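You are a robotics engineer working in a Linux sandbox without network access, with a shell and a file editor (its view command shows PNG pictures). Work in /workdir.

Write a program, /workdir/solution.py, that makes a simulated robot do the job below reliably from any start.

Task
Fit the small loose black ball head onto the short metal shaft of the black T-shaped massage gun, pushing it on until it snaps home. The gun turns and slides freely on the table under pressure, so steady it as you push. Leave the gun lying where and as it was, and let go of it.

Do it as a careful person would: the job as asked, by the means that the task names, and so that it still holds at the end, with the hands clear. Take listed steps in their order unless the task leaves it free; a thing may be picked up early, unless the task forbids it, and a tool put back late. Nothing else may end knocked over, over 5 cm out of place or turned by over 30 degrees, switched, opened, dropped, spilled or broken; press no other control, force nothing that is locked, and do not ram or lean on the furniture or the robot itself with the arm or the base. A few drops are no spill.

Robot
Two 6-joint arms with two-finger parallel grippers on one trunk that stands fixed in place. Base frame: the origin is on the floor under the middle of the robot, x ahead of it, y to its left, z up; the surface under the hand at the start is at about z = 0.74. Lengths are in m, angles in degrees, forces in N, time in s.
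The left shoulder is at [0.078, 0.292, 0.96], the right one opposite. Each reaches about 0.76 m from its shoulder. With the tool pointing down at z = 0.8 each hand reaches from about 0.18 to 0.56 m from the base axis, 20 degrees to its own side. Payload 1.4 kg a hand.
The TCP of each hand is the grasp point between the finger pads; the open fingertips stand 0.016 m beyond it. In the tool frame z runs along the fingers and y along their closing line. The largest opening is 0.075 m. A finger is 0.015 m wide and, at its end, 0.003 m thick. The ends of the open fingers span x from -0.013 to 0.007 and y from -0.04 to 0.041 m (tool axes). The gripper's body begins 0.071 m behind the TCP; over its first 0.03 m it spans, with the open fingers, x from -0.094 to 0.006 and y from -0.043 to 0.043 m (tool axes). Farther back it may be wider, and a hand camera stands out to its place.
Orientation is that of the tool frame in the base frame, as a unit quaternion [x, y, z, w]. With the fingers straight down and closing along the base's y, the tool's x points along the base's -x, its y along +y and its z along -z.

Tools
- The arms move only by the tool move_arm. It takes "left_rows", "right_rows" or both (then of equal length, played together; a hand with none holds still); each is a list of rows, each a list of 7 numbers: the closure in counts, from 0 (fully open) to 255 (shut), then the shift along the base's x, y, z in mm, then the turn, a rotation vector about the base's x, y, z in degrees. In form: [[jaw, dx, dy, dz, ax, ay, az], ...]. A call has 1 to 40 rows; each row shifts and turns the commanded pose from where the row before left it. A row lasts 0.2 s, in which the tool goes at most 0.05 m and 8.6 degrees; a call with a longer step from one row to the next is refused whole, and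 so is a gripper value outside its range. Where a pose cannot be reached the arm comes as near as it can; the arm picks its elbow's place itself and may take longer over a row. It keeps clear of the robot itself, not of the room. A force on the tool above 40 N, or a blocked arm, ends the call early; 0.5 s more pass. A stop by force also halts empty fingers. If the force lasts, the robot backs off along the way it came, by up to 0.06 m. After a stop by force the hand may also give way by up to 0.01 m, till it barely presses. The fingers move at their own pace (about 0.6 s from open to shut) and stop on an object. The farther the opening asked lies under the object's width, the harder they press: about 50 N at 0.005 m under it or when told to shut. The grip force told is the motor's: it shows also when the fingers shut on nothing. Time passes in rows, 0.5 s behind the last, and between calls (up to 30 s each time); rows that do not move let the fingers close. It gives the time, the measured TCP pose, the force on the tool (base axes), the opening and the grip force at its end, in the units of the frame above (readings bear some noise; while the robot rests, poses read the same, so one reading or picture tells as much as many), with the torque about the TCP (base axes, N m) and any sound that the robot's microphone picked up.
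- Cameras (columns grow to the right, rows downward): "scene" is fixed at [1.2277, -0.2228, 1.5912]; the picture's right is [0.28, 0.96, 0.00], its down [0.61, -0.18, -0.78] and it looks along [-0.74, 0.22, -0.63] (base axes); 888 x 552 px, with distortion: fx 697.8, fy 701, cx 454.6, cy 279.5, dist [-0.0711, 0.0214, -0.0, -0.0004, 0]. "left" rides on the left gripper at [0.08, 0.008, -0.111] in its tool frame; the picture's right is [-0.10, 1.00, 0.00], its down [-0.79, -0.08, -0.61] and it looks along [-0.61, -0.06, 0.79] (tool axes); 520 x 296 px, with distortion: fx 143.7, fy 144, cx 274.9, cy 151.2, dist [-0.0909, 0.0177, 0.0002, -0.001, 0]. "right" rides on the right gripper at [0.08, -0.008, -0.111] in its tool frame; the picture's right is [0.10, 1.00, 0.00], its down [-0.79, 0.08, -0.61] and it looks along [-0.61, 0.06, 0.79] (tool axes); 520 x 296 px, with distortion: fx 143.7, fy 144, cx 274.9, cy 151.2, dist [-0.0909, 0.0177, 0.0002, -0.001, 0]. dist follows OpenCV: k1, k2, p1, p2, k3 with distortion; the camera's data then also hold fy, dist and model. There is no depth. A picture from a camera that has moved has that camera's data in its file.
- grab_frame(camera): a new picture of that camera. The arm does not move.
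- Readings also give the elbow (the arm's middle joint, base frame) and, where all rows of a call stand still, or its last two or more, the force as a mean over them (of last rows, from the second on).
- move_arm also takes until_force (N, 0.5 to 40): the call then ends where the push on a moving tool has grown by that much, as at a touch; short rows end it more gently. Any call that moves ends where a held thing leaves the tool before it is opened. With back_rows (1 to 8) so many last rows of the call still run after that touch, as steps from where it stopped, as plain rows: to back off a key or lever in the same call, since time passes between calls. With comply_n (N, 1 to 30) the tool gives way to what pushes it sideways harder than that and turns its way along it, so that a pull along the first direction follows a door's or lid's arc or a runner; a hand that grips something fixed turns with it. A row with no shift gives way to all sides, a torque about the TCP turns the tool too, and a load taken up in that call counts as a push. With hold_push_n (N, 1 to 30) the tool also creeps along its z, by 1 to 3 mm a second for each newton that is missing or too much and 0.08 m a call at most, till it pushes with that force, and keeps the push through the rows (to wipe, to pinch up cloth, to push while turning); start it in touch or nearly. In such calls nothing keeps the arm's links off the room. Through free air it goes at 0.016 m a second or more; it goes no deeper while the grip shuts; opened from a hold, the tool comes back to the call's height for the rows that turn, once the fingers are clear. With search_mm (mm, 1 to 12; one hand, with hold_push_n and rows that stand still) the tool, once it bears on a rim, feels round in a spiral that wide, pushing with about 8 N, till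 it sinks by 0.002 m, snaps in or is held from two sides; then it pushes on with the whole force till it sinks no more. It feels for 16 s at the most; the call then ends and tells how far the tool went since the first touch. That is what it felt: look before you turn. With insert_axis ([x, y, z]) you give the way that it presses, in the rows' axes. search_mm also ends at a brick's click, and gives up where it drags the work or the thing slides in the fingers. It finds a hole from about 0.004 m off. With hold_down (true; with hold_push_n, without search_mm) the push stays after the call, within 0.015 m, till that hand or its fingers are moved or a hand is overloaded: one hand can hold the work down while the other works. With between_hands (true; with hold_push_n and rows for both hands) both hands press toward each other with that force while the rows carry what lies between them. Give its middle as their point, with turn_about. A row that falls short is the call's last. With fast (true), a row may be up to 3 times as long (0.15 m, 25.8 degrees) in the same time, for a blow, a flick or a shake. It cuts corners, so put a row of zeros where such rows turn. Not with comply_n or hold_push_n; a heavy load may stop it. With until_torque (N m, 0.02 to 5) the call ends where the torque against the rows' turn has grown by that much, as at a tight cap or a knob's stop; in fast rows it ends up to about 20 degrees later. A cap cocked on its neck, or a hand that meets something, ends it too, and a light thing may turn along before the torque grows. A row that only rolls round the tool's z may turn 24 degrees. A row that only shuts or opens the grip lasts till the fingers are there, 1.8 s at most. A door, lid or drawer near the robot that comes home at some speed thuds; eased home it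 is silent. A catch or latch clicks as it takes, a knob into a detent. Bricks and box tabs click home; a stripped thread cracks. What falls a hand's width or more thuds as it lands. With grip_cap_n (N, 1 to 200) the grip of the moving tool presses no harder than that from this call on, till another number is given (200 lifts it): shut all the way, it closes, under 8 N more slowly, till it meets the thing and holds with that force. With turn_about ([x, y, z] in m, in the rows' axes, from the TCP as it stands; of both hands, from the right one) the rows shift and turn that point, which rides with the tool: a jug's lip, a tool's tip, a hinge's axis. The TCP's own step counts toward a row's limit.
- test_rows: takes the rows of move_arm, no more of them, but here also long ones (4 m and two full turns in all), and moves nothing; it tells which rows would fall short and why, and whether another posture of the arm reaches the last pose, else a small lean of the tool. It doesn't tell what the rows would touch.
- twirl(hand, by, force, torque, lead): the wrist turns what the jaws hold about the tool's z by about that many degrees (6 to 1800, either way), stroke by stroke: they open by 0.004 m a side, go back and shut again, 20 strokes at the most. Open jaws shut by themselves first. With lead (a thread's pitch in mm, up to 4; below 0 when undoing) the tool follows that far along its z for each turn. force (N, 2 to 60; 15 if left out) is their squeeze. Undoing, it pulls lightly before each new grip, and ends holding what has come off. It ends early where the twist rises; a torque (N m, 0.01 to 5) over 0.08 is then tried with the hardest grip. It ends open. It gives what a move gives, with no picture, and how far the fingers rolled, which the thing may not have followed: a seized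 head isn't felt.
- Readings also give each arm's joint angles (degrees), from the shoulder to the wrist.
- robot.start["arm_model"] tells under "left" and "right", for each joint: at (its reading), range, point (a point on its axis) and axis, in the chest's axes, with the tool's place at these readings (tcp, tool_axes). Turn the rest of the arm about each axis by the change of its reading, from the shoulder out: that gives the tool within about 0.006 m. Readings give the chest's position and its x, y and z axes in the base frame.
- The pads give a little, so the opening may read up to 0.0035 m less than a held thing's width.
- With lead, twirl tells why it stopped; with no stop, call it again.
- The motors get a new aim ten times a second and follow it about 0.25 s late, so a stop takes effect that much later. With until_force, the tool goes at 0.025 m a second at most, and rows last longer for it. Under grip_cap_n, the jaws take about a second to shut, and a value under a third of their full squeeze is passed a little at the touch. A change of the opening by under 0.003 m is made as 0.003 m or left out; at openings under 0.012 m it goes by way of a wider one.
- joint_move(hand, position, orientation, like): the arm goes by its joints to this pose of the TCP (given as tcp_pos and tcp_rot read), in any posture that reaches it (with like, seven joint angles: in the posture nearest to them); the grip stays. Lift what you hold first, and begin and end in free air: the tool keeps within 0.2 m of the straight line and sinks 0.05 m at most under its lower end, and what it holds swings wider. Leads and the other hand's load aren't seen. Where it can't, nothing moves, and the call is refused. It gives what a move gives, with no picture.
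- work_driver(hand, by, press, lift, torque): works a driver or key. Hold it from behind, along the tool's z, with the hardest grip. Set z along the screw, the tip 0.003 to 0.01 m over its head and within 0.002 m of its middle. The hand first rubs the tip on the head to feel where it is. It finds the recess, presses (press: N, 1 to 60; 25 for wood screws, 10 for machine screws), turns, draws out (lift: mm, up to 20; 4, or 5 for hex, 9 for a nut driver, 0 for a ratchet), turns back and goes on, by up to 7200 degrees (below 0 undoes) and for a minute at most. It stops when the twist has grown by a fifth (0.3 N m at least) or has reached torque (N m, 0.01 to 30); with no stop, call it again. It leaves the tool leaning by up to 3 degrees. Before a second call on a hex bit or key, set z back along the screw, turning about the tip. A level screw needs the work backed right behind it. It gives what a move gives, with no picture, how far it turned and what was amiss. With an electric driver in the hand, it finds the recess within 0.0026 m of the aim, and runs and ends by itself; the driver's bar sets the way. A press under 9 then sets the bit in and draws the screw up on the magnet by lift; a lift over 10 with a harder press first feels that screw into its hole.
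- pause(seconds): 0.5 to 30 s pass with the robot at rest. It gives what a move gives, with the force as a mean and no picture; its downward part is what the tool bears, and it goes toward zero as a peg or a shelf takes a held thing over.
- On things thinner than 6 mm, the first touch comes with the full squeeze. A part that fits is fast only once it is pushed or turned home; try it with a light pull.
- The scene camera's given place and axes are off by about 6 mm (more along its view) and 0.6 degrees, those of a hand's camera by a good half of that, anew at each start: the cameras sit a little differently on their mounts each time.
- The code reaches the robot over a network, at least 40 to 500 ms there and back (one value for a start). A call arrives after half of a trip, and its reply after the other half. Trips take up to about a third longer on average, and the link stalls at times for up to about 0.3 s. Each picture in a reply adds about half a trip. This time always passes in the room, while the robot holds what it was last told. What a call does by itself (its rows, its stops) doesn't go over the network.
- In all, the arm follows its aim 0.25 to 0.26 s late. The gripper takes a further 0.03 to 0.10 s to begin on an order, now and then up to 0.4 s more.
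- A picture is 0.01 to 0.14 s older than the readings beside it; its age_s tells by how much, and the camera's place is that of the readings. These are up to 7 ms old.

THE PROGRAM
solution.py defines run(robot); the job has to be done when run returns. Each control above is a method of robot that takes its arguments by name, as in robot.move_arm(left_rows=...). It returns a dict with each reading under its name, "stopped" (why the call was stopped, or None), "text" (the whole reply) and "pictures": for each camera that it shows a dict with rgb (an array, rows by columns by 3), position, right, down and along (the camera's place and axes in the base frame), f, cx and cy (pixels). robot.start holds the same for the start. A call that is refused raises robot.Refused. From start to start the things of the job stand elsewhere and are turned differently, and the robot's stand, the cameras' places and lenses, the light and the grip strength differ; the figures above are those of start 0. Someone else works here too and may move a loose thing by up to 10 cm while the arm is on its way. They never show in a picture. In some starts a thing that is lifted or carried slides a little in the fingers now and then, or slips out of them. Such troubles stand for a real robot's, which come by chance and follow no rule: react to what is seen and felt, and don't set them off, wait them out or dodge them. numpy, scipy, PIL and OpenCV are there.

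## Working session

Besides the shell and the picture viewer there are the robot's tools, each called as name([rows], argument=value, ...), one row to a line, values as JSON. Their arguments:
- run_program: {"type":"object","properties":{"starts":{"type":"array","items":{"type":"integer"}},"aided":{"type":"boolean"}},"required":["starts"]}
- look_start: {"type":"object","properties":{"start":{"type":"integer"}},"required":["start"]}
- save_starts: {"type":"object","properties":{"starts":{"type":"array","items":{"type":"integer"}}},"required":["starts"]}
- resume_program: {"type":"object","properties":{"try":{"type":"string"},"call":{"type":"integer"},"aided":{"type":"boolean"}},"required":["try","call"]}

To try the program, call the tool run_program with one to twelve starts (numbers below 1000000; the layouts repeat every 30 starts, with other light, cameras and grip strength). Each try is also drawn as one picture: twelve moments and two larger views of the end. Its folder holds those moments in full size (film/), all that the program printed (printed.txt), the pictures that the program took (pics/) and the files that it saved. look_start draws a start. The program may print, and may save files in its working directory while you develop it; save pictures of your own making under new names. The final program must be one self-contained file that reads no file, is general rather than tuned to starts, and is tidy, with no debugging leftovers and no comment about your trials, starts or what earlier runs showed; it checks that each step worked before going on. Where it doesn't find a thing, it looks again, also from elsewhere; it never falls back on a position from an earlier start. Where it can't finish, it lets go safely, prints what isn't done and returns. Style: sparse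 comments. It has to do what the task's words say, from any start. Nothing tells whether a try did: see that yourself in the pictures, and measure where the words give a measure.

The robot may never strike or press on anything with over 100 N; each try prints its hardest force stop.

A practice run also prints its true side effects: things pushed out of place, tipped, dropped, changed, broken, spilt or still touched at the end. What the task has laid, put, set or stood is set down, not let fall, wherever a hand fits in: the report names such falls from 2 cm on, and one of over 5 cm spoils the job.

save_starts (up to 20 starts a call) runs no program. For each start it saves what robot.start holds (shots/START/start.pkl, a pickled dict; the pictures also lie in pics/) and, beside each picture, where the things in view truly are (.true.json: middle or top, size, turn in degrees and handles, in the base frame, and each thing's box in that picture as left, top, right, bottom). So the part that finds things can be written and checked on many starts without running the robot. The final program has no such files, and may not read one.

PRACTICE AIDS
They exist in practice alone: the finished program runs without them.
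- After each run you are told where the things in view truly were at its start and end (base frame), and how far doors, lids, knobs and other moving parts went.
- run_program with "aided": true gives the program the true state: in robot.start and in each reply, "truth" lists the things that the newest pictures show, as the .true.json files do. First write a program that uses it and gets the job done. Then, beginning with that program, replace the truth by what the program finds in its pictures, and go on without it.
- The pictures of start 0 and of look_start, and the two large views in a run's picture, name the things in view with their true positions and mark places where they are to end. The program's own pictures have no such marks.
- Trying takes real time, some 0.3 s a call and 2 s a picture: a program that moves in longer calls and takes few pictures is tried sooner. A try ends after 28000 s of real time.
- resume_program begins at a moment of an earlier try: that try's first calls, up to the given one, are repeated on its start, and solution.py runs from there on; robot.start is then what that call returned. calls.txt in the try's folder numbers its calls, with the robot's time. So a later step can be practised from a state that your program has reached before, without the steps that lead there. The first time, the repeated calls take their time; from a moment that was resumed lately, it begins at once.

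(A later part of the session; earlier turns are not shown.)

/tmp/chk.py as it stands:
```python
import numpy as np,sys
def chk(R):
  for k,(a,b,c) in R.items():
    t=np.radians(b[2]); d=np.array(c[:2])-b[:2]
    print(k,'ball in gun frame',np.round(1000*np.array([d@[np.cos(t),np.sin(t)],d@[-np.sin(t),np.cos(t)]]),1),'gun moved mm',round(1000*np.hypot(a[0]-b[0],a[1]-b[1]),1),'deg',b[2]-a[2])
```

View /workdir/runs/091_start340/film.png

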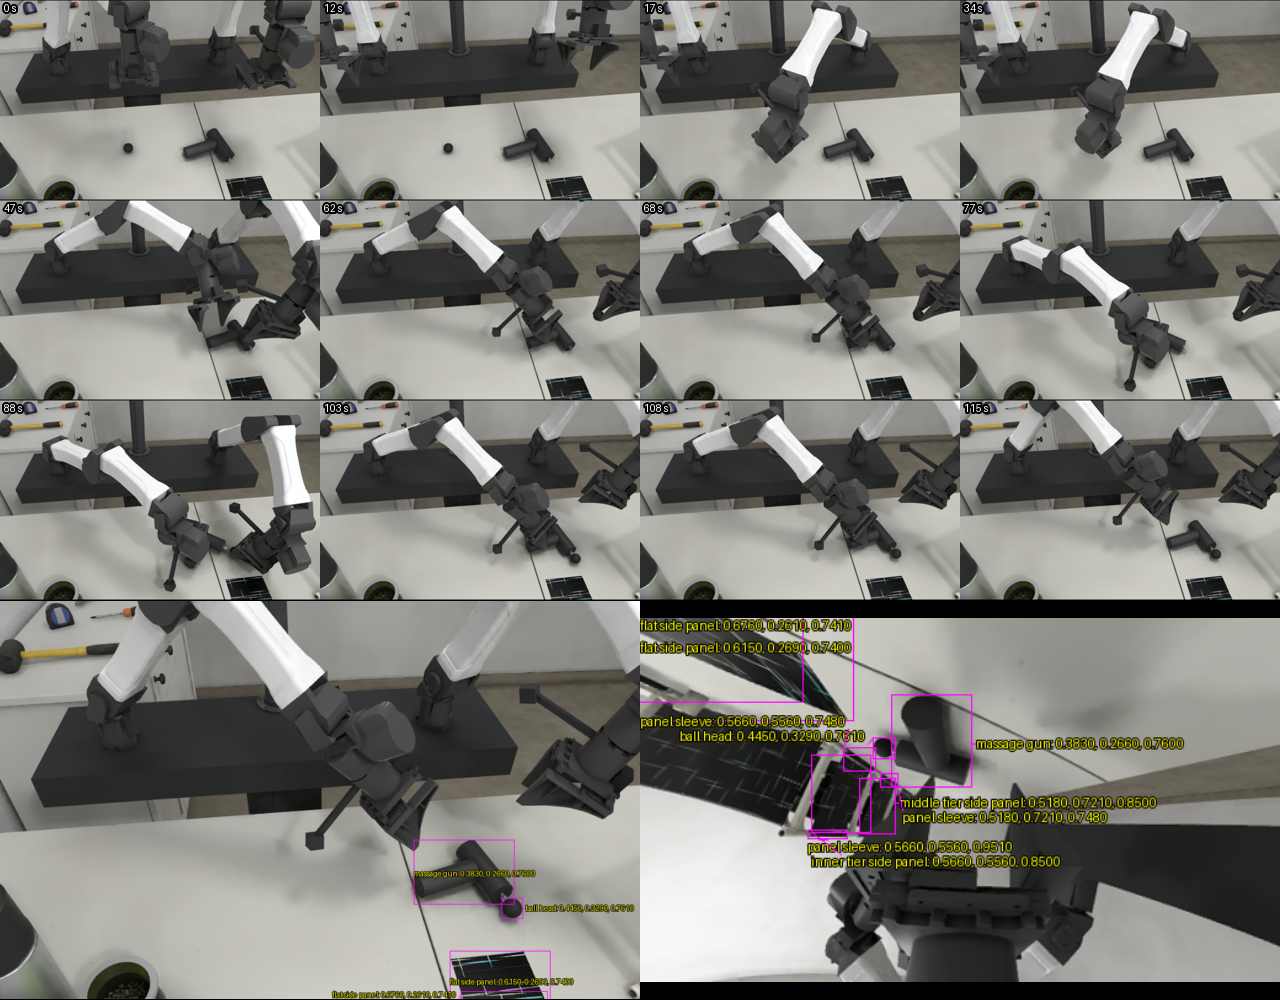

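View /workdir/runs/091_start344/film.png

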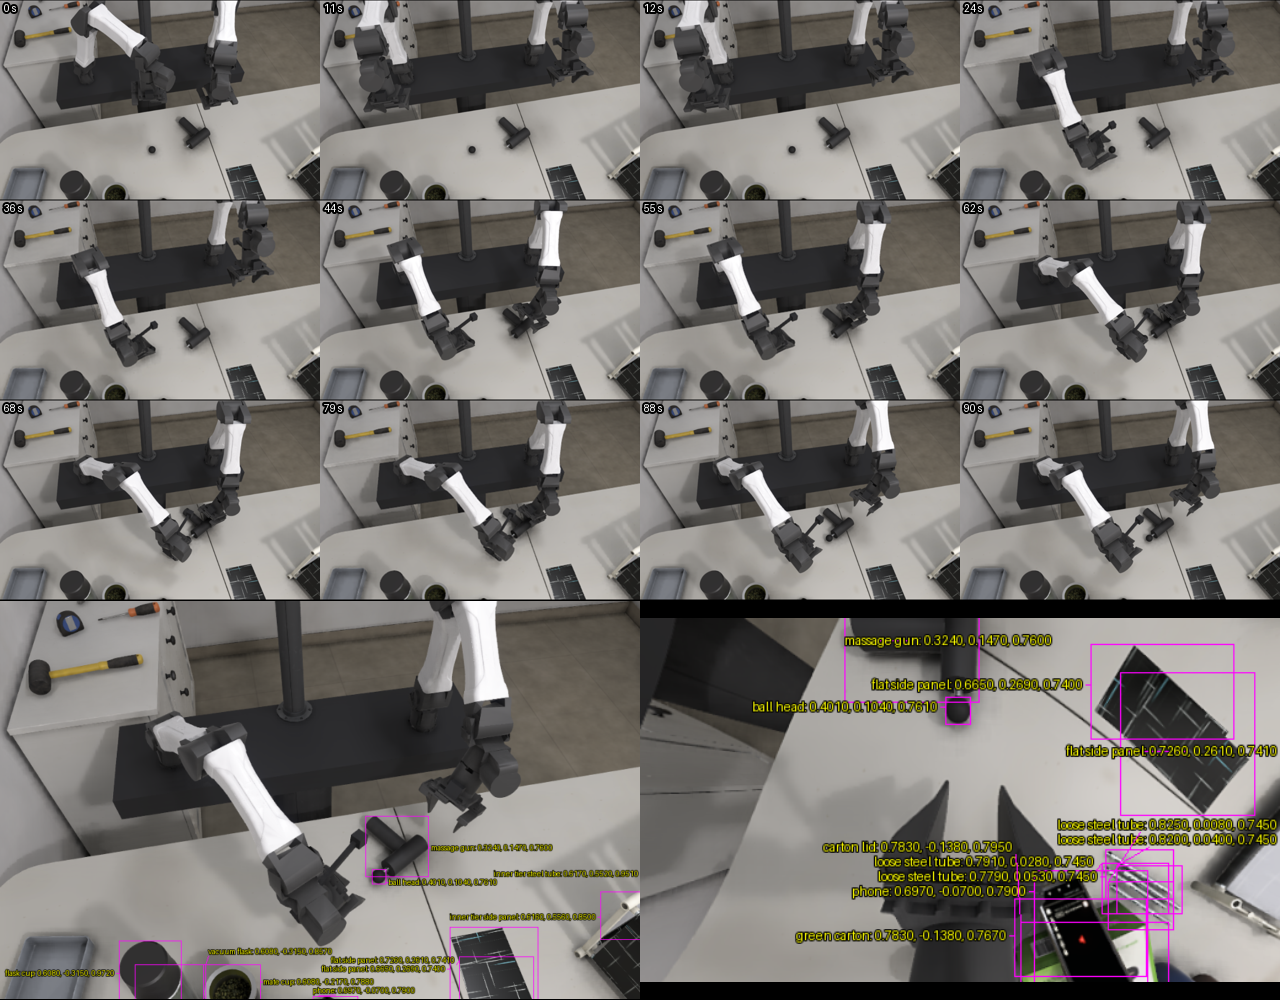

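run_program(starts=[345,346,347,348,349,350,351,352,353,7021,52318,913457], aided=false)

```text
start 345: the program ran to its end; ended at 86 s after 78 calls; force stops 0; side effects: none; picture: runs/092_start345/film.png
truly, at the start (base frame, m): massage gun middle [0.331, 0.058, 0.76], turned -55.0 degrees; ball head middle [0.37, -0.06, 0.755], turned -90.0 degrees; mate cup middle [0.558, -0.217, 0.788], turned -90.0 degrees; flask cup middle [0.558, -0.315, 0.972], turned -70.0 degrees; vacuum flask middle [0.558, -0.315, 0.857], turned -70.0 degrees; flat side panel middle [0.615, 0.269, 0.74], its own corners [[0.508, 0.327, 0.74], [0.507, 0.215, 0.74], [0.721, 0.211, 0.74], [0.723, 0.323, 0.74]], 100% lying open; phone middle [0.647, -0.07, 0.79], turned -130.0 degrees; flat side panel middle [0.676, 0.261, 0.741], its own corners [[0.572, 0.323, 0.741], [0.565, 0.212, 0.741], [0.78, 0.199, 0.74], [0.787, 0.31, 0.74]], 100% lying open; inner tier steel tube middle [0.567, 0.552, 0.951], turned -164.0 degrees; panel sleeve middle [0.566, 0.556, 0.951], turned -164.0 degrees; pen middle [0.55, -0.41, 0.745], turned -30.0 degrees; inner tier side panel middle [0.566, 0.556, 0.85], its own corners [[0.55, 0.61, 0.758], [0.582, 0.502, 0.758], [0.582, 0.502, 0.942], [0.55, 0.61, 0.942]], 5% lying open; carton lid middle [0.733, -0.138, 0.795], turned to -0.0 degrees (shut 0.0, open 170.0)
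truly, at the end (base frame, m): massage gun middle [0.371, 0.006, 0.76], turned -58.0 degrees; ball head middle [0.45, -0.032, 0.761], turned -107.0 degrees; mate cup middle [0.558, -0.217, 0.788], turned -90.0 degrees; phone middle [0.647, -0.07, 0.79], turned -130.0 degrees; vacuum flask middle [0.558, -0.315, 0.857], turned -70.0 degrees; carton lid middle [0.733, -0.138, 0.795], turned to -0.0 degrees (shut 0.0, open 170.0); flask cup middle [0.558, -0.315, 0.972], turned -70.0 degrees; green carton middle [0.733, -0.138, 0.767], turned -129.0 degrees; black case middle [0.695, -0.316, 0.767], turned -130.0 degrees; loose steel tube middle [0.741, 0.028, 0.745], turned -92.0 degrees; loose steel tube middle [0.729, 0.054, 0.745], turned -90.0 degrees; pen middle [0.55, -0.41, 0.745], turned -30.0 degrees; loose steel tube middle [0.775, 0.008, 0.745], turned -92.0 degrees; loose steel tube middle [0.77, 0.04, 0.745], turned -92.0 degrees; instruction leaflet middle [0.796, -0.236, 0.794], its own corners [[0.831, -0.109, 0.804], [0.678, -0.294, 0.806], [0.763, -0.363, 0.8], [0.913, -0.177, 0.779]], 100% lying open; flat side panel middle [0.615, 0.269, 0.74], its own corners [[0.508, 0.327, 0.74], [0.507, 0.215, 0.74], [0.721, 0.211, 0.74], [0.723, 0.323, 0.74]], 100% lying open
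truly, parts that move: carton lid turns from 0 (shut) to 170 (open) degrees: -0 at the start, -0 to -0 on the way, -0 at the end

start 346: the program ran to its end; ended at 157 s after 130 calls; force stops 0; side effects: none; picture: runs/092_start346/film.png
truly, at the start (base frame, m): massage gun middle [0.4, 0.205, 0.76], turned 122.0 degrees; ball head middle [0.37, -0.06, 0.755], turned -90.0 degrees; flat side panel middle [0.615, 0.269, 0.74], its own corners [[0.509, 0.327, 0.74], [0.507, 0.215, 0.74], [0.722, 0.211, 0.74], [0.724, 0.323, 0.74]], 100% lying open; inner tier steel tube middle [0.567, 0.552, 0.951], turned -164.0 degrees; panel sleeve middle [0.566, 0.556, 0.951], turned -164.0 degrees; inner tier side panel middle [0.566, 0.556, 0.85], its own corners [[0.55, 0.61, 0.758], [0.582, 0.502, 0.758], [0.582, 0.502, 0.942], [0.55, 0.61, 0.942]], 5% lying open; mate cup middle [0.558, -0.217, 0.788], turned -90.0 degrees; flask cup middle [0.558, -0.315, 0.972], turned -70.0 degrees; flat side panel middle [0.676, 0.261, 0.741], its own corners [[0.572, 0.323, 0.741], [0.565, 0.212, 0.741], [0.78, 0.198, 0.74], [0.787, 0.31, 0.74]], 100% lying open; vacuum flask middle [0.558, -0.315, 0.857], turned -70.0 degrees; panel sleeve middle [0.566, 0.556, 0.748], turned -164.0 degrees; phone middle [0.647, -0.07, 0.79], turned -130.0 degrees
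truly, at the end (base frame, m): massage gun middle [0.402, 0.206, 0.76], turned 121.0 degrees; ball head middle [0.324, 0.246, 0.761], turned -34.0 degrees; flat side panel middle [0.615, 0.269, 0.74], its own corners [[0.509, 0.327, 0.74], [0.507, 0.215, 0.74], [0.722, 0.211, 0.74], [0.724, 0.323, 0.74]], 100% lying open; flat side panel middle [0.676, 0.261, 0.741], its own corners [[0.572, 0.323, 0.741], [0.565, 0.212, 0.741], [0.78, 0.198, 0.74], [0.787, 0.31, 0.74]], 100% lying open; inner tier side panel middle [0.566, 0.556, 0.85], its own corners [[0.55, 0.61, 0.758], [0.582, 0.502, 0.758], [0.582, 0.502, 0.942], [0.55, 0.61, 0.942]], 5% lying open; inner tier steel tube middle [0.567, 0.552, 0.748], turned -164.0 degrees; panel sleeve middle [0.566, 0.556, 0.748], turned -164.0 degrees; panel sleeve middle [0.566, 0.556, 0.951], turned -164.0 degrees
truly, parts that move: carton lid turns from 0 (shut) to 170 (open) degrees: -0 at the start, -0 to -0 on the way, -0 at the end

start 347: the program ran to its end; ended at 142 s after 132 calls; force stops 0; side effects: none; picture: runs/092_start347/film.png
truly, at the start (base frame, m): massage gun middle [0.399, 0.15, 0.76], turned 2.0 degrees; ball head middle [0.47, -0.06, 0.755], turned -90.0 degrees; mate cup middle [0.658, -0.217, 0.788], turned -90.0 degrees; flask cup middle [0.658, -0.315, 0.972], turned -70.0 degrees; flat side panel middle [0.715, 0.269, 0.74], its own corners [[0.609, 0.327, 0.74], [0.607, 0.215, 0.74], [0.822, 0.211, 0.74], [0.824, 0.323, 0.74]], 100% lying open; vacuum flask middle [0.658, -0.315, 0.857], turned -70.0 degrees; inner tier steel tube middle [0.667, 0.552, 0.951], turned -164.0 degrees; panel sleeve middle [0.666, 0.556, 0.951], turned -164.0 degrees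; phone middle [0.747, -0.07, 0.79], turned -130.0 degrees
truly, at the end (base frame, m): massage gun middle [0.468, 0.177, 0.76], turned -4.0 degrees; ball head middle [0.546, 0.219, 0.761], turned -8.0 degrees; mate cup middle [0.658, -0.217, 0.788], turned -90.0 degrees; phone middle [0.747, -0.07, 0.79], turned -130.0 degrees; vacuum flask middle [0.658, -0.315, 0.857], turned -70.0 degrees; carton lid middle [0.833, -0.138, 0.795], turned to -0.0 degrees (shut 0.0, open 170.0); green carton middle [0.833, -0.138, 0.767], turned -130.0 degrees; loose steel tube middle [0.829, 0.053, 0.745], turned -90.0 degrees; flask cup middle [0.658, -0.315, 0.972], turned -70.0 degrees; flat side panel middle [0.715, 0.269, 0.74], its own corners [[0.609, 0.327, 0.74], [0.607, 0.215, 0.74], [0.822, 0.211, 0.74], [0.824, 0.323, 0.74]], 100% lying open; loose steel tube middle [0.841, 0.028, 0.745], turned -92.0 degrees; pen middle [0.65, -0.41, 0.745], turned -30.0 degrees; loose steel tube middle [0.875, 0.008, 0.745], turned -92.0 degrees; black case middle [0.795, -0.316, 0.767], turned -130.0 degrees; loose steel tube middle [0.87, 0.04, 0.745], turned -92.0 degrees; flat side panel middle [0.776, 0.261, 0.741], its own corners [[0.672, 0.323, 0.741], [0.665, 0.212, 0.741], [0.88, 0.198, 0.74], [0.887, 0.31, 0.74]], 100% lying open
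truly, parts that move: carton lid turns from 0 (shut) to 170 (open) degrees: -0 at the start, -0 to -0 on the way, -0 at the end

start 348: the program ran to its end; ended at 104 s after 83 calls; force stops 0; side effects: none; picture: runs/092_start348/film.png
truly, at the start (base frame, m): massage gun middle [0.547, 0.091, 0.76], turned 128.0 degrees; ball head middle [0.47, -0.06, 0.755], turned -90.0 degrees
truly, at the end (base frame, m): massage gun middle [0.497, 0.049, 0.76], turned 130.0 degrees; ball head middle [0.413, 0.076, 0.761], turned 167.0 degrees; flat side panel middle [0.715, 0.269, 0.74], its own corners [[0.609, 0.327, 0.74], [0.607, 0.215, 0.74], [0.822, 0.211, 0.74], [0.824, 0.323, 0.74]], 100% lying open; mate cup middle [0.658, -0.217, 0.788], turned -90.0 degrees; phone middle [0.747, -0.07, 0.79], turned -130.0 degrees; flat side panel middle [0.776, 0.261, 0.741], its own corners [[0.672, 0.323, 0.741], [0.665, 0.212, 0.741], [0.88, 0.198, 0.74], [0.887, 0.31, 0.74]], 100% lying open; vacuum flask middle [0.658, -0.315, 0.857], turned -70.0 degrees; flask cup middle [0.658, -0.315, 0.972], turned -70.0 degrees; loose steel tube middle [0.829, 0.053, 0.745], turned -90.0 degrees; carton lid middle [0.833, -0.138, 0.795], turned to -0.0 degrees (shut 0.0, open 170.0); loose steel tube middle [0.841, 0.028, 0.745], turned -92.0 degrees; green carton middle [0.833, -0.138, 0.767], turned -130.0 degrees; inner tier side panel middle [0.666, 0.556, 0.85], its own corners [[0.65, 0.61, 0.758], [0.682, 0.502, 0.758], [0.682, 0.502, 0.942], [0.65, 0.61, 0.942]], 5% lying open; inner tier steel tube middle [0.667, 0.552, 0.748], turned -164.0 degrees; panel sleeve middle [0.666, 0.556, 0.748], turned -164.0 degrees; loose steel tube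 middle [0.87, 0.04, 0.745], turned -92.0 degrees
truly, parts that move: carton lid turns from 0 (shut) to 170 (open) degrees: -0 at the start, -0 to -0 on the way, -0 at the end

start 349: the program ran to its end; ended at 169 s after 140 calls; force stops 0; side effects: none; picture: runs/092_start349/film.png
truly, at the start (base frame, m): massage gun middle [0.443, 0.149, 0.76], turned 139.0 degrees; ball head middle [0.47, -0.06, 0.755], turned -90.0 degrees; mate cup middle [0.658, -0.217, 0.788], turned -90.0 degrees; flask cup middle [0.658, -0.315, 0.972], turned -70.0 degrees; vacuum flask middle [0.658, -0.315, 0.857], turned -70.0 degrees; flat side panel middle [0.715, 0.269, 0.74], its own corners [[0.609, 0.327, 0.74], [0.607, 0.215, 0.74], [0.822, 0.211, 0.74], [0.824, 0.323, 0.74]], 100% lying open; phone middle [0.747, -0.07, 0.79], turned -130.0 degrees
truly, at the end (base frame, m): massage gun middle [0.442, 0.153, 0.76], turned 139.0 degrees; ball head middle [0.355, 0.167, 0.761], turned -100.0 degrees; mate cup middle [0.658, -0.217, 0.788], turned -90.0 degrees; flat side panel middle [0.715, 0.269, 0.74], its own corners [[0.609, 0.327, 0.74], [0.607, 0.215, 0.74], [0.822, 0.211, 0.74], [0.824, 0.323, 0.74]], 100% lying open; phone middle [0.747, -0.07, 0.79], turned -130.0 degrees; flat side panel middle [0.776, 0.261, 0.741], its own corners [[0.672, 0.323, 0.741], [0.665, 0.212, 0.741], [0.88, 0.198, 0.74], [0.887, 0.31, 0.74]], 100% lying open
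truly, parts that move: carton lid turns from 0 (shut) to 170 (open) degrees: -0 at the start, -0 to -0 on the way, -0 at the end

start 350: the program ran to its end; ended at 148 s after 126 calls; force stops 0; side effects: none; picture: runs/092_start350/film.png
truly, at the start (base frame, m): massage gun middle [0.404, 0.072, 0.76], turned 46.0 degrees; ball head middle [0.47, -0.11, 0.755], turned -90.0 degrees; flat side panel middle [0.715, 0.219, 0.74], its own corners [[0.609, 0.277, 0.74], [0.607, 0.165, 0.74], [0.822, 0.161, 0.74], [0.824, 0.273, 0.74]], 100% lying open; mate cup middle [0.658, -0.267, 0.788], turned -90.0 degrees; flask cup middle [0.658, -0.365, 0.972], turned -70.0 degrees; inner tier steel tube middle [0.667, 0.502, 0.951], turned -164.0 degrees; panel sleeve middle [0.666, 0.506, 0.951], turned -164.0 degrees
truly, at the end (base frame, m): massage gun middle [0.401, 0.071, 0.76], turned 47.0 degrees; ball head middle [0.418, 0.157, 0.761], turned 25.0 degrees; mate cup middle [0.658, -0.267, 0.788], turned -90.0 degrees; phone middle [0.747, -0.12, 0.79], turned -130.0 degrees; vacuum flask middle [0.658, -0.365, 0.857], turned -70.0 degrees; flask cup middle [0.658, -0.365, 0.972], turned -70.0 degrees; carton lid middle [0.833, -0.188, 0.795], turned to -0.0 degrees (shut 0.0, open 170.0); green carton middle [0.833, -0.188, 0.767], turned -130.0 degrees; loose steel tube middle [0.829, 0.003, 0.745], turned -90.0 degrees; loose steel tube middle [0.841, -0.022, 0.745], turned -92.0 degrees; black case middle [0.795, -0.366, 0.767], turned -130.0 degrees; loose steel tube middle [0.875, -0.042, 0.745], turned -92.0 degrees; loose steel tube middle [0.87, -0.01, 0.745], turned -92.0 degrees; instruction leaflet middle [0.896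, -0.286, 0.794], its own corners [[0.931, -0.159, 0.804], [0.778, -0.344, 0.806], [0.863, -0.413, 0.8], [1.013, -0.228, 0.779]], 100% lying open; flat side panel middle [0.715, 0.219, 0.74], its own corners [[0.609, 0.277, 0.74], [0.607, 0.165, 0.74], [0.822, 0.161, 0.74], [0.824, 0.273, 0.74]], 100% lying open
truly, parts that move: carton lid turns from 0 (shut) to 170 (open) degrees: -0 at the start, -0 to -0 on the way, -0 at the end

start 351: the program ran to its end; ended at 93 s after 66 calls; force stops 0; side effects: none; picture: runs/092_start351/film.png
truly, at the start (base frame, m): massage gun middle [0.426, 0.162, 0.76], turned -83.0 degrees; ball head middle [0.42, -0.11, 0.755], turned -90.0 degrees; panel sleeve middle [0.616, 0.506, 0.951], turned -164.0 degrees; mate cup middle [0.608, -0.267, 0.788], turned -90.0 degrees; inner tier side panel middle [0.616, 0.506, 0.85], its own corners [[0.6, 0.56, 0.758], [0.632, 0.452, 0.758], [0.632, 0.452, 0.942], [0.6, 0.56, 0.942]], 5% lying open
truly, at the end (base frame, m): massage gun middle [0.425, 0.162, 0.76], turned -84.0 degrees; ball head middle [0.479, 0.092, 0.761], turned -72.0 degrees; phone middle [0.697, -0.12, 0.79], turned -130.0 degrees; flat side panel middle [0.665, 0.219, 0.74], its own corners [[0.559, 0.277, 0.74], [0.557, 0.165, 0.74], [0.772, 0.161, 0.74], [0.774, 0.273, 0.74]], 100% lying open; mate cup middle [0.608, -0.267, 0.788], turned -90.0 degrees; flat side panel middle [0.726, 0.211, 0.741], its own corners [[0.622, 0.273, 0.741], [0.615, 0.162, 0.741], [0.83, 0.148, 0.74], [0.837, 0.26, 0.74]], 100% lying open; loose steel tube middle [0.779, 0.003, 0.745], turned -90.0 degrees; loose steel tube middle [0.791, -0.022, 0.745], turned -92.0 degrees; carton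 lid middle [0.783, -0.188, 0.795], turned to -0.0 degrees (shut 0.0, open 170.0); loose steel tube middle [0.82, -0.01, 0.745], turned -92.0 degrees; green carton middle [0.783, -0.188, 0.767], turned -130.0 degrees; loose steel tube middle [0.825, -0.042, 0.745], turned -92.0 degrees; vacuum flask middle [0.608, -0.365, 0.857], turned -70.0 degrees; flask cup middle [0.608, -0.365, 0.972], turned -70.0 degrees; rack shelf middle [0.836, 0.476, 0.85], turned -164.0 degrees; black case middle [0.745, -0.366, 0.767], turned -130.0 degrees
truly, parts that move: carton lid turns from 0 (shut) to 170 (open) degrees: -0 at the start, -0 to -0 on the way, -0 at the end

start 352: the program ran to its end; ended at 116 s after 114 calls; force stops 0; side effects: none; picture: runs/092_start352/film.png
truly, at the start (base frame, m): massage gun middle [0.448, 0.161, 0.76], turned -89.0 degrees; ball head middle [0.42, -0.06, 0.755], turned -90.0 degrees; flat side panel middle [0.665, 0.269, 0.74], its own corners [[0.559, 0.327, 0.74], [0.557, 0.215, 0.74], [0.772, 0.211, 0.74], [0.774, 0.323, 0.74]], 100% lying open; mate cup middle [0.608, -0.217, 0.788], turned -90.0 degrees; flask cup middle [0.608, -0.315, 0.972], turned -70.0 degrees; flat side panel middle [0.726, 0.261, 0.741], its own corners [[0.622, 0.323, 0.741], [0.615, 0.212, 0.741], [0.83, 0.198, 0.74], [0.837, 0.31, 0.74]], 100% lying open; vacuum flask middle [0.608, -0.315, 0.857], turned -70.0 degrees; inner tier steel tube middle [0.617, 0.552, 0.951], turned -164.0 degrees; panel sleeve middle [0.616, 0.556, 0.951], turned -164.0 degrees
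truly, at the end (base frame, m): massage gun middle [0.445, 0.159, 0.76], turned -91.0 degrees; ball head middle [0.491, 0.084, 0.761], turned -84.0 degrees; phone middle [0.697, -0.07, 0.79], turned -130.0 degrees; mate cup middle [0.608, -0.217, 0.788], turned -90.0 degrees; flat side panel middle [0.665, 0.269, 0.74], its own corners [[0.559, 0.327, 0.74], [0.557, 0.215, 0.74], [0.772, 0.211, 0.74], [0.774, 0.323, 0.74]], 100% lying open; loose steel tube middle [0.779, 0.053, 0.745], turned -90.0 degrees; loose steel tube middle [0.791, 0.028, 0.745], turned -92.0 degrees; flat side panel middle [0.726, 0.261, 0.741], its own corners [[0.622, 0.323, 0.741], [0.615, 0.212, 0.741], [0.83, 0.198, 0.74], [0.837, 0.31, 0.74]], 100% lying open; carton lid middle [0.783, -0.138, 0.795], turned to -0.0 degrees (shut 0.0, open 170.0); green carton middle [0.783, -0.138, 0.767], turned -130.0 degrees; loose steel tube middle [0.82, 0.04, 0.745], turned -92.0 degrees; loose steel tube middle [0.825, 0.008, 0.745], turned -92.0 degrees; vacuum flask middle [0.608, -0.315, 0.857], turned -70.0 degrees; inner tier side panel middle [0.616, 0.556, 0.85], its own corners [[0.6, 0.61, 0.758], [0.632, 0.502, 0.758], [0.632, 0.502, 0.942], [0.6, 0.61, 0.942]], 5% lying open; inner tier steel tube middle [0.617, 0.552, 0.748], turned -164.0 degrees; panel sleeve middle [0.616, 0.556, 0.748], turned -164.0 degrees
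truly, parts that move: carton lid turns from 0 (shut) to 170 (open) degrees: -0 at the start, -0 to -0 on the way, -0 at the end

start 353: the program ran to its end; ended at 88 s after 76 calls; force stops 0; side effects: none; picture: runs/092_start353/film.png
truly, at the start (base frame, m): massage gun middle [0.342, 0.153, 0.76], turned 135.0 degrees; ball head middle [0.42, -0.06, 0.755], turned -90.0 degrees; mate cup middle [0.608, -0.217, 0.788], turned -90.0 degrees; flask cup middle [0.608, -0.315, 0.972], turned -70.0 degrees; vacuum flask middle [0.608, -0.315, 0.857], turned -70.0 degrees; phone middle [0.697, -0.07, 0.79], turned -130.0 degrees; flat side panel middle [0.665, 0.269, 0.74], its own corners [[0.559, 0.327, 0.74], [0.557, 0.215, 0.74], [0.772, 0.211, 0.74], [0.774, 0.323, 0.74]], 100% lying open; panel sleeve middle [0.616, 0.556, 0.951], turned -164.0 degrees
truly, at the end (base frame, m): massage gun middle [0.344, 0.153, 0.76], turned 133.0 degrees; ball head middle [0.259, 0.176, 0.761], turned -26.0 degrees; flat side panel middle [0.665, 0.269, 0.74], its own corners [[0.559, 0.327, 0.74], [0.557, 0.215, 0.74], [0.772, 0.211, 0.74], [0.774, 0.323, 0.74]], 100% lying open; inner tier side panel middle [0.616, 0.556, 0.85], its own corners [[0.6, 0.61, 0.758], [0.632, 0.502, 0.758], [0.632, 0.502, 0.942], [0.6, 0.61, 0.942]], 5% lying open; inner tier steel tube middle [0.617, 0.552, 0.748], turned -164.0 degrees; panel sleeve middle [0.616, 0.556, 0.748], turned -164.0 degrees; phone middle [0.697, -0.07, 0.79], turned -130.0 degrees; flat side panel middle [0.726, 0.261, 0.741], its own corners [[0.622, 0.323, 0.741], [0.615, 0.212, 0.741], [0.83, 0.198, 0.74], [0.837, 0.31, 0.74]], 100% lying open; mate cup middle [0.608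, -0.217, 0.788], turned -90.0 degrees
truly, parts that move: carton lid turns from 0 (shut) to 170 (open) degrees: -0 at the start, -0 to -0 on the way, -0 at the end

start 7021: the program ran to its end; ended at 75 s after 65 calls; force stops 0; side effects: none; picture: runs/092_start7021/film.png
truly, at the start (base frame, m): massage gun middle [0.363, 0.012, 0.76], turned -71.0 degrees; ball head middle [0.37, -0.11, 0.755], turned -90.0 degrees; flat side panel middle [0.615, 0.219, 0.74], its own corners [[0.509, 0.277, 0.74], [0.507, 0.165, 0.74], [0.722, 0.161, 0.74], [0.724, 0.273, 0.74]], 100% lying open; flask cup middle [0.558, -0.365, 0.972], turned -70.0 degrees; mate cup middle [0.558, -0.267, 0.788], turned -90.0 degrees; flat side panel middle [0.676, 0.211, 0.741], its own corners [[0.572, 0.273, 0.741], [0.565, 0.162, 0.741], [0.78, 0.148, 0.74], [0.787, 0.26, 0.74]], 100% lying open; vacuum flask middle [0.558, -0.365, 0.857], turned -70.0 degrees; inner tier steel tube middle [0.567, 0.502, 0.951], turned -164.0 degrees; panel sleeve middle [0.566, 0.506, 0.951], turned -164.0 degrees; phone middle [0.647, -0.12, 0.79], turned -130.0 degrees; inner tier side panel middle [0.566, 0.506, 0.85], its own corners [[0.55, 0.56, 0.758], [0.582, 0.452, 0.758], [0.582, 0.452, 0.942], [0.55, 0.56, 0.942]], 5% lying open; loose steel tube middle [0.729, 0.003, 0.745], turned -90.0 degrees
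truly, at the end (base frame, m): massage gun middle [0.364, 0.012, 0.76], turned -72.0 degrees; ball head middle [0.432, -0.044, 0.761], turned -88.0 degrees; mate cup middle [0.558, -0.267, 0.788], turned -90.0 degrees; phone middle [0.647, -0.12, 0.79], turned -130.0 degrees; vacuum flask middle [0.558, -0.365, 0.857], turned -70.0 degrees; flat side panel middle [0.615, 0.219, 0.74], its own corners [[0.509, 0.277, 0.74], [0.507, 0.165, 0.74], [0.722, 0.161, 0.74], [0.724, 0.273, 0.74]], 100% lying open; flask cup middle [0.558, -0.365, 0.972], turned -70.0 degrees; carton lid middle [0.733, -0.188, 0.795], turned to -0.0 degrees (shut 0.0, open 170.0); green carton middle [0.733, -0.188, 0.767], turned -130.0 degrees; flat side panel middle [0.676, 0.211, 0.741], its own corners [[0.572, 0.273, 0.741], [0.565, 0.162, 0.741], [0.78, 0.148, 0.74], [0.787, 0.26, 0.74]], 100% lying open; loose steel tube middle [0.729, 0.003, 0.745], turned -90.0 degrees; loose steel tube middle [0.741, -0.022, 0.745], turned -92.0 degrees; black case middle [0.695, -0.366, 0.767], turned -130.0 degrees; loose steel tube middle [0.775, -0.042, 0.745], turned -92.0 degrees; loose steel tube middle [0.77, -0.01, 0.745], turned -92.0 degrees; instruction leaflet middle [0.796, -0.286, 0.794], its own corners [[0.831, -0.159, 0.804], [0.678, -0.344, 0.806], [0.763, -0.413, 0.8], [0.913, -0.228, 0.779]], 100% lying open
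truly, parts that move: carton lid turns from 0 (shut) to 170 (open) degrees: -0 at the start, -0 to -0 on the way, -0 at the end

start 52318: the program ran to its end; ended at 167 s after 154 calls; force stops 0; side effects: none; picture: runs/092_start52318/film.png
truly, at the start (base frame, m): massage gun middle [0.49, 0.068, 0.76], turned -77.0 degrees; ball head middle [0.42, -0.11, 0.755], turned -90.0 degrees; mate cup middle [0.608, -0.267, 0.788], turned -90.0 degrees; flat side panel middle [0.665, 0.219, 0.74], its own corners [[0.558, 0.277, 0.74], [0.557, 0.165, 0.74], [0.771, 0.161, 0.74], [0.773, 0.273, 0.74]], 100% lying open; flask cup middle [0.608, -0.365, 0.972], turned -70.0 degrees; vacuum flask middle [0.608, -0.365, 0.857], turned -70.0 degrees; phone middle [0.697, -0.12, 0.79], turned -130.0 degrees; flat side panel middle [0.726, 0.211, 0.741], its own corners [[0.622, 0.273, 0.741], [0.615, 0.162, 0.741], [0.83, 0.149, 0.74], [0.837, 0.26, 0.74]], 100% lying open; inner tier steel tube middle [0.617, 0.502, 0.951], turned -164.0 degrees; panel sleeve middle [0.616, 0.506, 0.951], turned -164.0 degrees; inner tier side panel middle [0.616, 0.506, 0.85], its own corners [[0.6, 0.56, 0.758], [0.632, 0.452, 0.758], [0.632, 0.452, 0.942], [0.6, 0.56, 0.942]], 5% lying open
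truly, at the end (base frame, m): massage gun middle [0.494, 0.069, 0.76], turned -77.0 degrees; ball head middle [0.556, 0.007, 0.761], turned -78.0 degrees; flat side panel middle [0.665, 0.219, 0.74], its own corners [[0.558, 0.277, 0.74], [0.557, 0.165, 0.74], [0.771, 0.161, 0.74], [0.773, 0.273, 0.74]], 100% lying open; flat side panel middle [0.726, 0.211, 0.741], its own corners [[0.622, 0.273, 0.741], [0.615, 0.162, 0.741], [0.83, 0.149, 0.74], [0.837, 0.26, 0.74]], 100% lying open; mate cup middle [0.608, -0.267, 0.788], turned -90.0 degrees; phone middle [0.697, -0.12, 0.79], turned -130.0 degrees; vacuum flask middle [0.608, -0.365, 0.857], turned -70.0 degrees; loose steel tube middle [0.779, 0.004, 0.745], turned -90.0 degrees; flask cup middle [0.608, -0.365, 0.972], turned -70.0 degrees; carton lid middle [0.783, -0.188, 0.795], turned to -0.0 degrees (shut 0.0, open 170.0); green carton middle [0.783, -0.188, 0.767], turned -129.0 degrees; loose steel tube middle [0.791, -0.022, 0.745], turned -92.0 degrees; pen middle [0.6, -0.46, 0.745], turned -30.0 degrees; loose steel tube middle [0.82, -0.01, 0.745], turned -92.0 degrees; loose steel tube middle [0.825, -0.042, 0.745], turned -92.0 degrees; black case middle [0.745, -0.366, 0.767], turned -130.0 degrees
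truly, parts that move: carton lid turns from 0 (shut) to 170 (open) degrees: -0 at the start, -0 to -0 on the way, -0 at the end

start 913457: the program ran to its end; ended at 86 s after 73 calls; force stops 0; side effects: none; picture: runs/092_start913457/film.png
truly, at the start (base frame, m): massage gun middle [0.399, 0.15, 0.76], turned 2.0 degrees; ball head middle [0.47, -0.06, 0.755], turned -90.0 degrees
truly, at the end (base frame, m): massage gun middle [0.396, 0.146, 0.76], turned 0.0 degrees; ball head middle [0.471, 0.192, 0.761], turned 13.0 degrees; mate cup middle [0.658, -0.217, 0.788], turned -90.0 degrees; phone middle [0.747, -0.07, 0.79], turned -130.0 degrees; vacuum flask middle [0.658, -0.315, 0.857], turned -70.0 degrees; loose steel tube middle [0.829, 0.054, 0.745], turned -90.0 degrees; loose steel tube middle [0.841, 0.028, 0.745], turned -92.0 degrees; carton lid middle [0.833, -0.138, 0.795], turned to -0.0 degrees (shut 0.0, open 170.0); flat side panel middle [0.715, 0.269, 0.74], its own corners [[0.608, 0.327, 0.74], [0.607, 0.215, 0.74], [0.821, 0.211, 0.74], [0.823, 0.323, 0.74]], 100% lying open; green carton middle [0.833, -0.138, 0.767], turned -129.0 degrees; loose steel tube middle [0.87, 0.04, 0.745], turned -92.0 degrees; loose steel tube middle [0.875, 0.008, 0.745], turned -92.0 degrees; pen middle [0.65, -0.41, 0.745], turned -30.0 degrees; flat side panel middle [0.776, 0.261, 0.741], its own corners [[0.672, 0.323, 0.741], [0.665, 0.212, 0.741], [0.88, 0.199, 0.74], [0.887, 0.31, 0.74]], 100% lying open; black case middle [0.795, -0.316, 0.767], turned -130.0 degrees
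truly, parts that move: carton lid turns from 0 (shut) to 170 (open) degrees: -0 at the start, -0 to -0 on the way, -0 at the end
```

```bash
cd /workdir; PYTHONPATH=/tmp python - <<'E'
from chk import chk
chk({345:((.331,.058,-55),(.371,.006,-58),(.45,-.032)),
346:((.4,.205,122),(.402,.206,121),(.324,.246)),
347:((.399,.15,2),(.468,.177,-4),(.546,.219)),
348:((.547,.091,128),(.497,.049,130),(.413,.076)),
349:((.443,.149,139),(.442,.153,139),(.355,.167)),
350:((.404,.072,46),(.401,.071,47),(.418,.157)),
351:((.426,.162,-83),(.425,.162,-84),(.479,.092)),
352:((.448,.161,-89),(.445,.159,-91),(.491,.084)),
353:((.342,.153,135),(.344,.153,133),(.259,.176)),
7021:((.363,.012,-71),(.364,.012,-72),(.432,-.044)),
52318:((.49,.068,-77),(.494,.069,-77),(.556,.007)),
913457:((.399,.15,2),(.396,.146,0),(.471,.192))})
E
for d in runs/092_*; do echo -n "$(wc -c < $d/printed.txt) "; done; echo; md5sum solution.py runs/090_start324/solution.py runs/092_start345/solution.py
python - <<'E'
from PIL import Image, ImageDraw
import glob
rows=[]
for s in (345,347,348):
    fs=sorted(glob.glob(f'/workdir/runs/092_start{s}/film/*.png'))
    pick=[fs[i] for i in (0,3,4,5,6,11)]
    ims=[]
    for f in pick:
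        im=Image.open(f).convert('RGB').resize((320,200)); ImageDraw.Draw(im).text((4,4),f'{s} '+f.split('_')[-1][:-4],fill=(255,255,0)); ims.append(im)
    rows.append(ims)
W=Image.new('RGB',(320*6,200*3))
for j,r in enumerate(rows):
    for i,im in enumerate(r): W.paste(im,(320*i,200*j))
W.save('/workdir/dev/moved092.png')
E
```

```text
345 ball in gun frame [74.1 46.9] gun moved mm 65.6 deg -3
346 ball in gun frame [74.5 46.3] gun moved mm 2.2 deg -1
347 ball in gun frame [74.9 47.3] gun moved mm 74.1 deg -6
348 ball in gun frame [74.7 47. ] gun moved mm 65.3 deg 2
349 ball in gun frame [74.8 46.5] gun moved mm 4.1 deg 0
350 ball in gun frame [74.5 46.2] gun moved mm 3.2 deg 1
351 ball in gun frame [75.3 46.4] gun moved mm 1.0 deg -1
352 ball in gun frame [74.2 47.3] gun moved mm 3.6 deg -2
353 ball in gun frame [74.8 46.5] gun moved mm 2.0 deg -2
7021 ball in gun frame [74.3 47.4] gun moved mm 1.0 deg -1
52318 ball in gun frame [74.4 46.5] gun moved mm 4.1 deg 0
913457 ball in gun frame [75. 46.] gun moved mm 5.0 deg -2
0 0 0 0 0 0 0 0 0 0 0 0 
02ae99477d126c94f3288e54f829e916  solution.py
02ae99477d126c94f3288e54f829e916  runs/090_start324/solution.py
02ae99477d126c94f3288e54f829e916  runs/092_start345/solution.py
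```

View /workdir/dev/moved092.png

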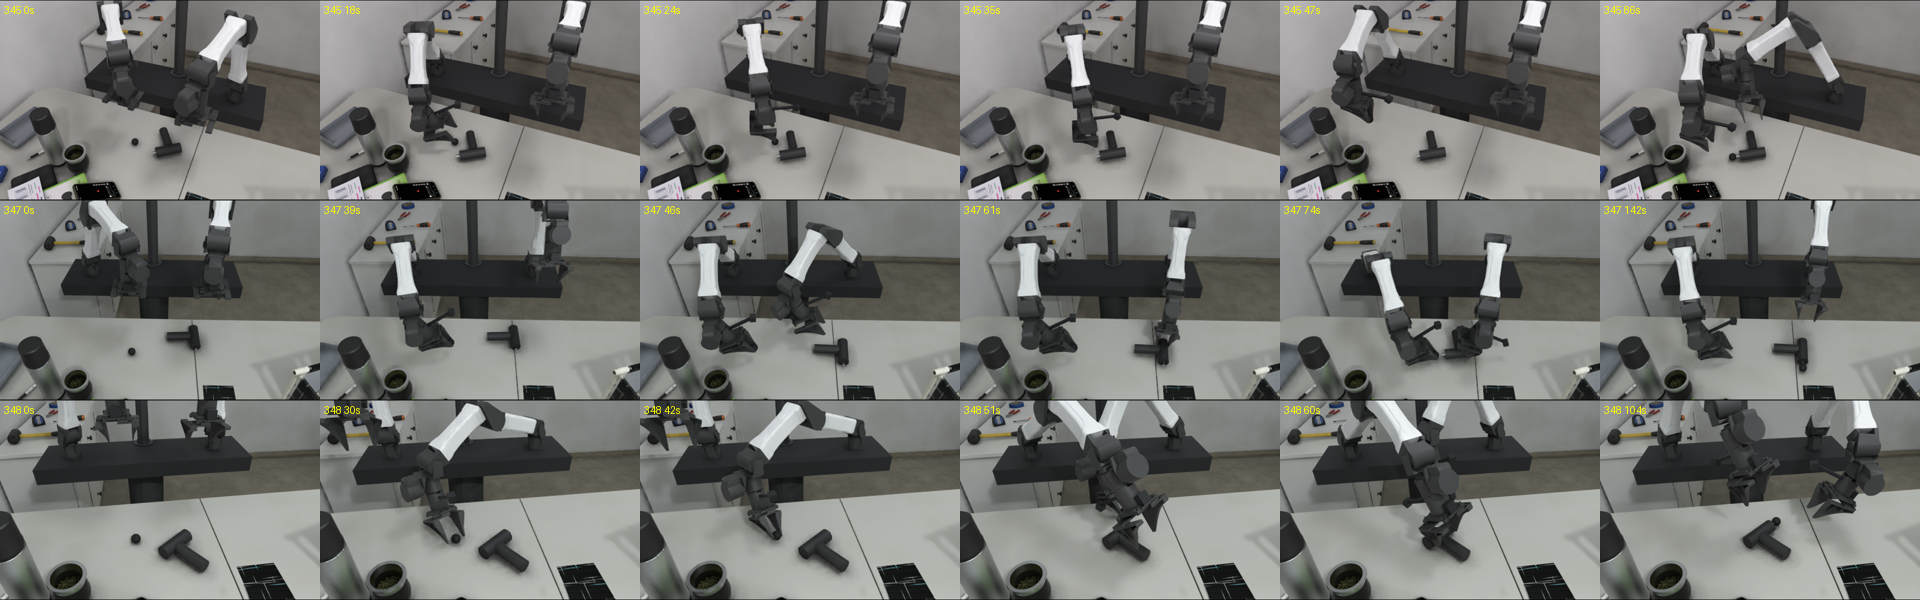

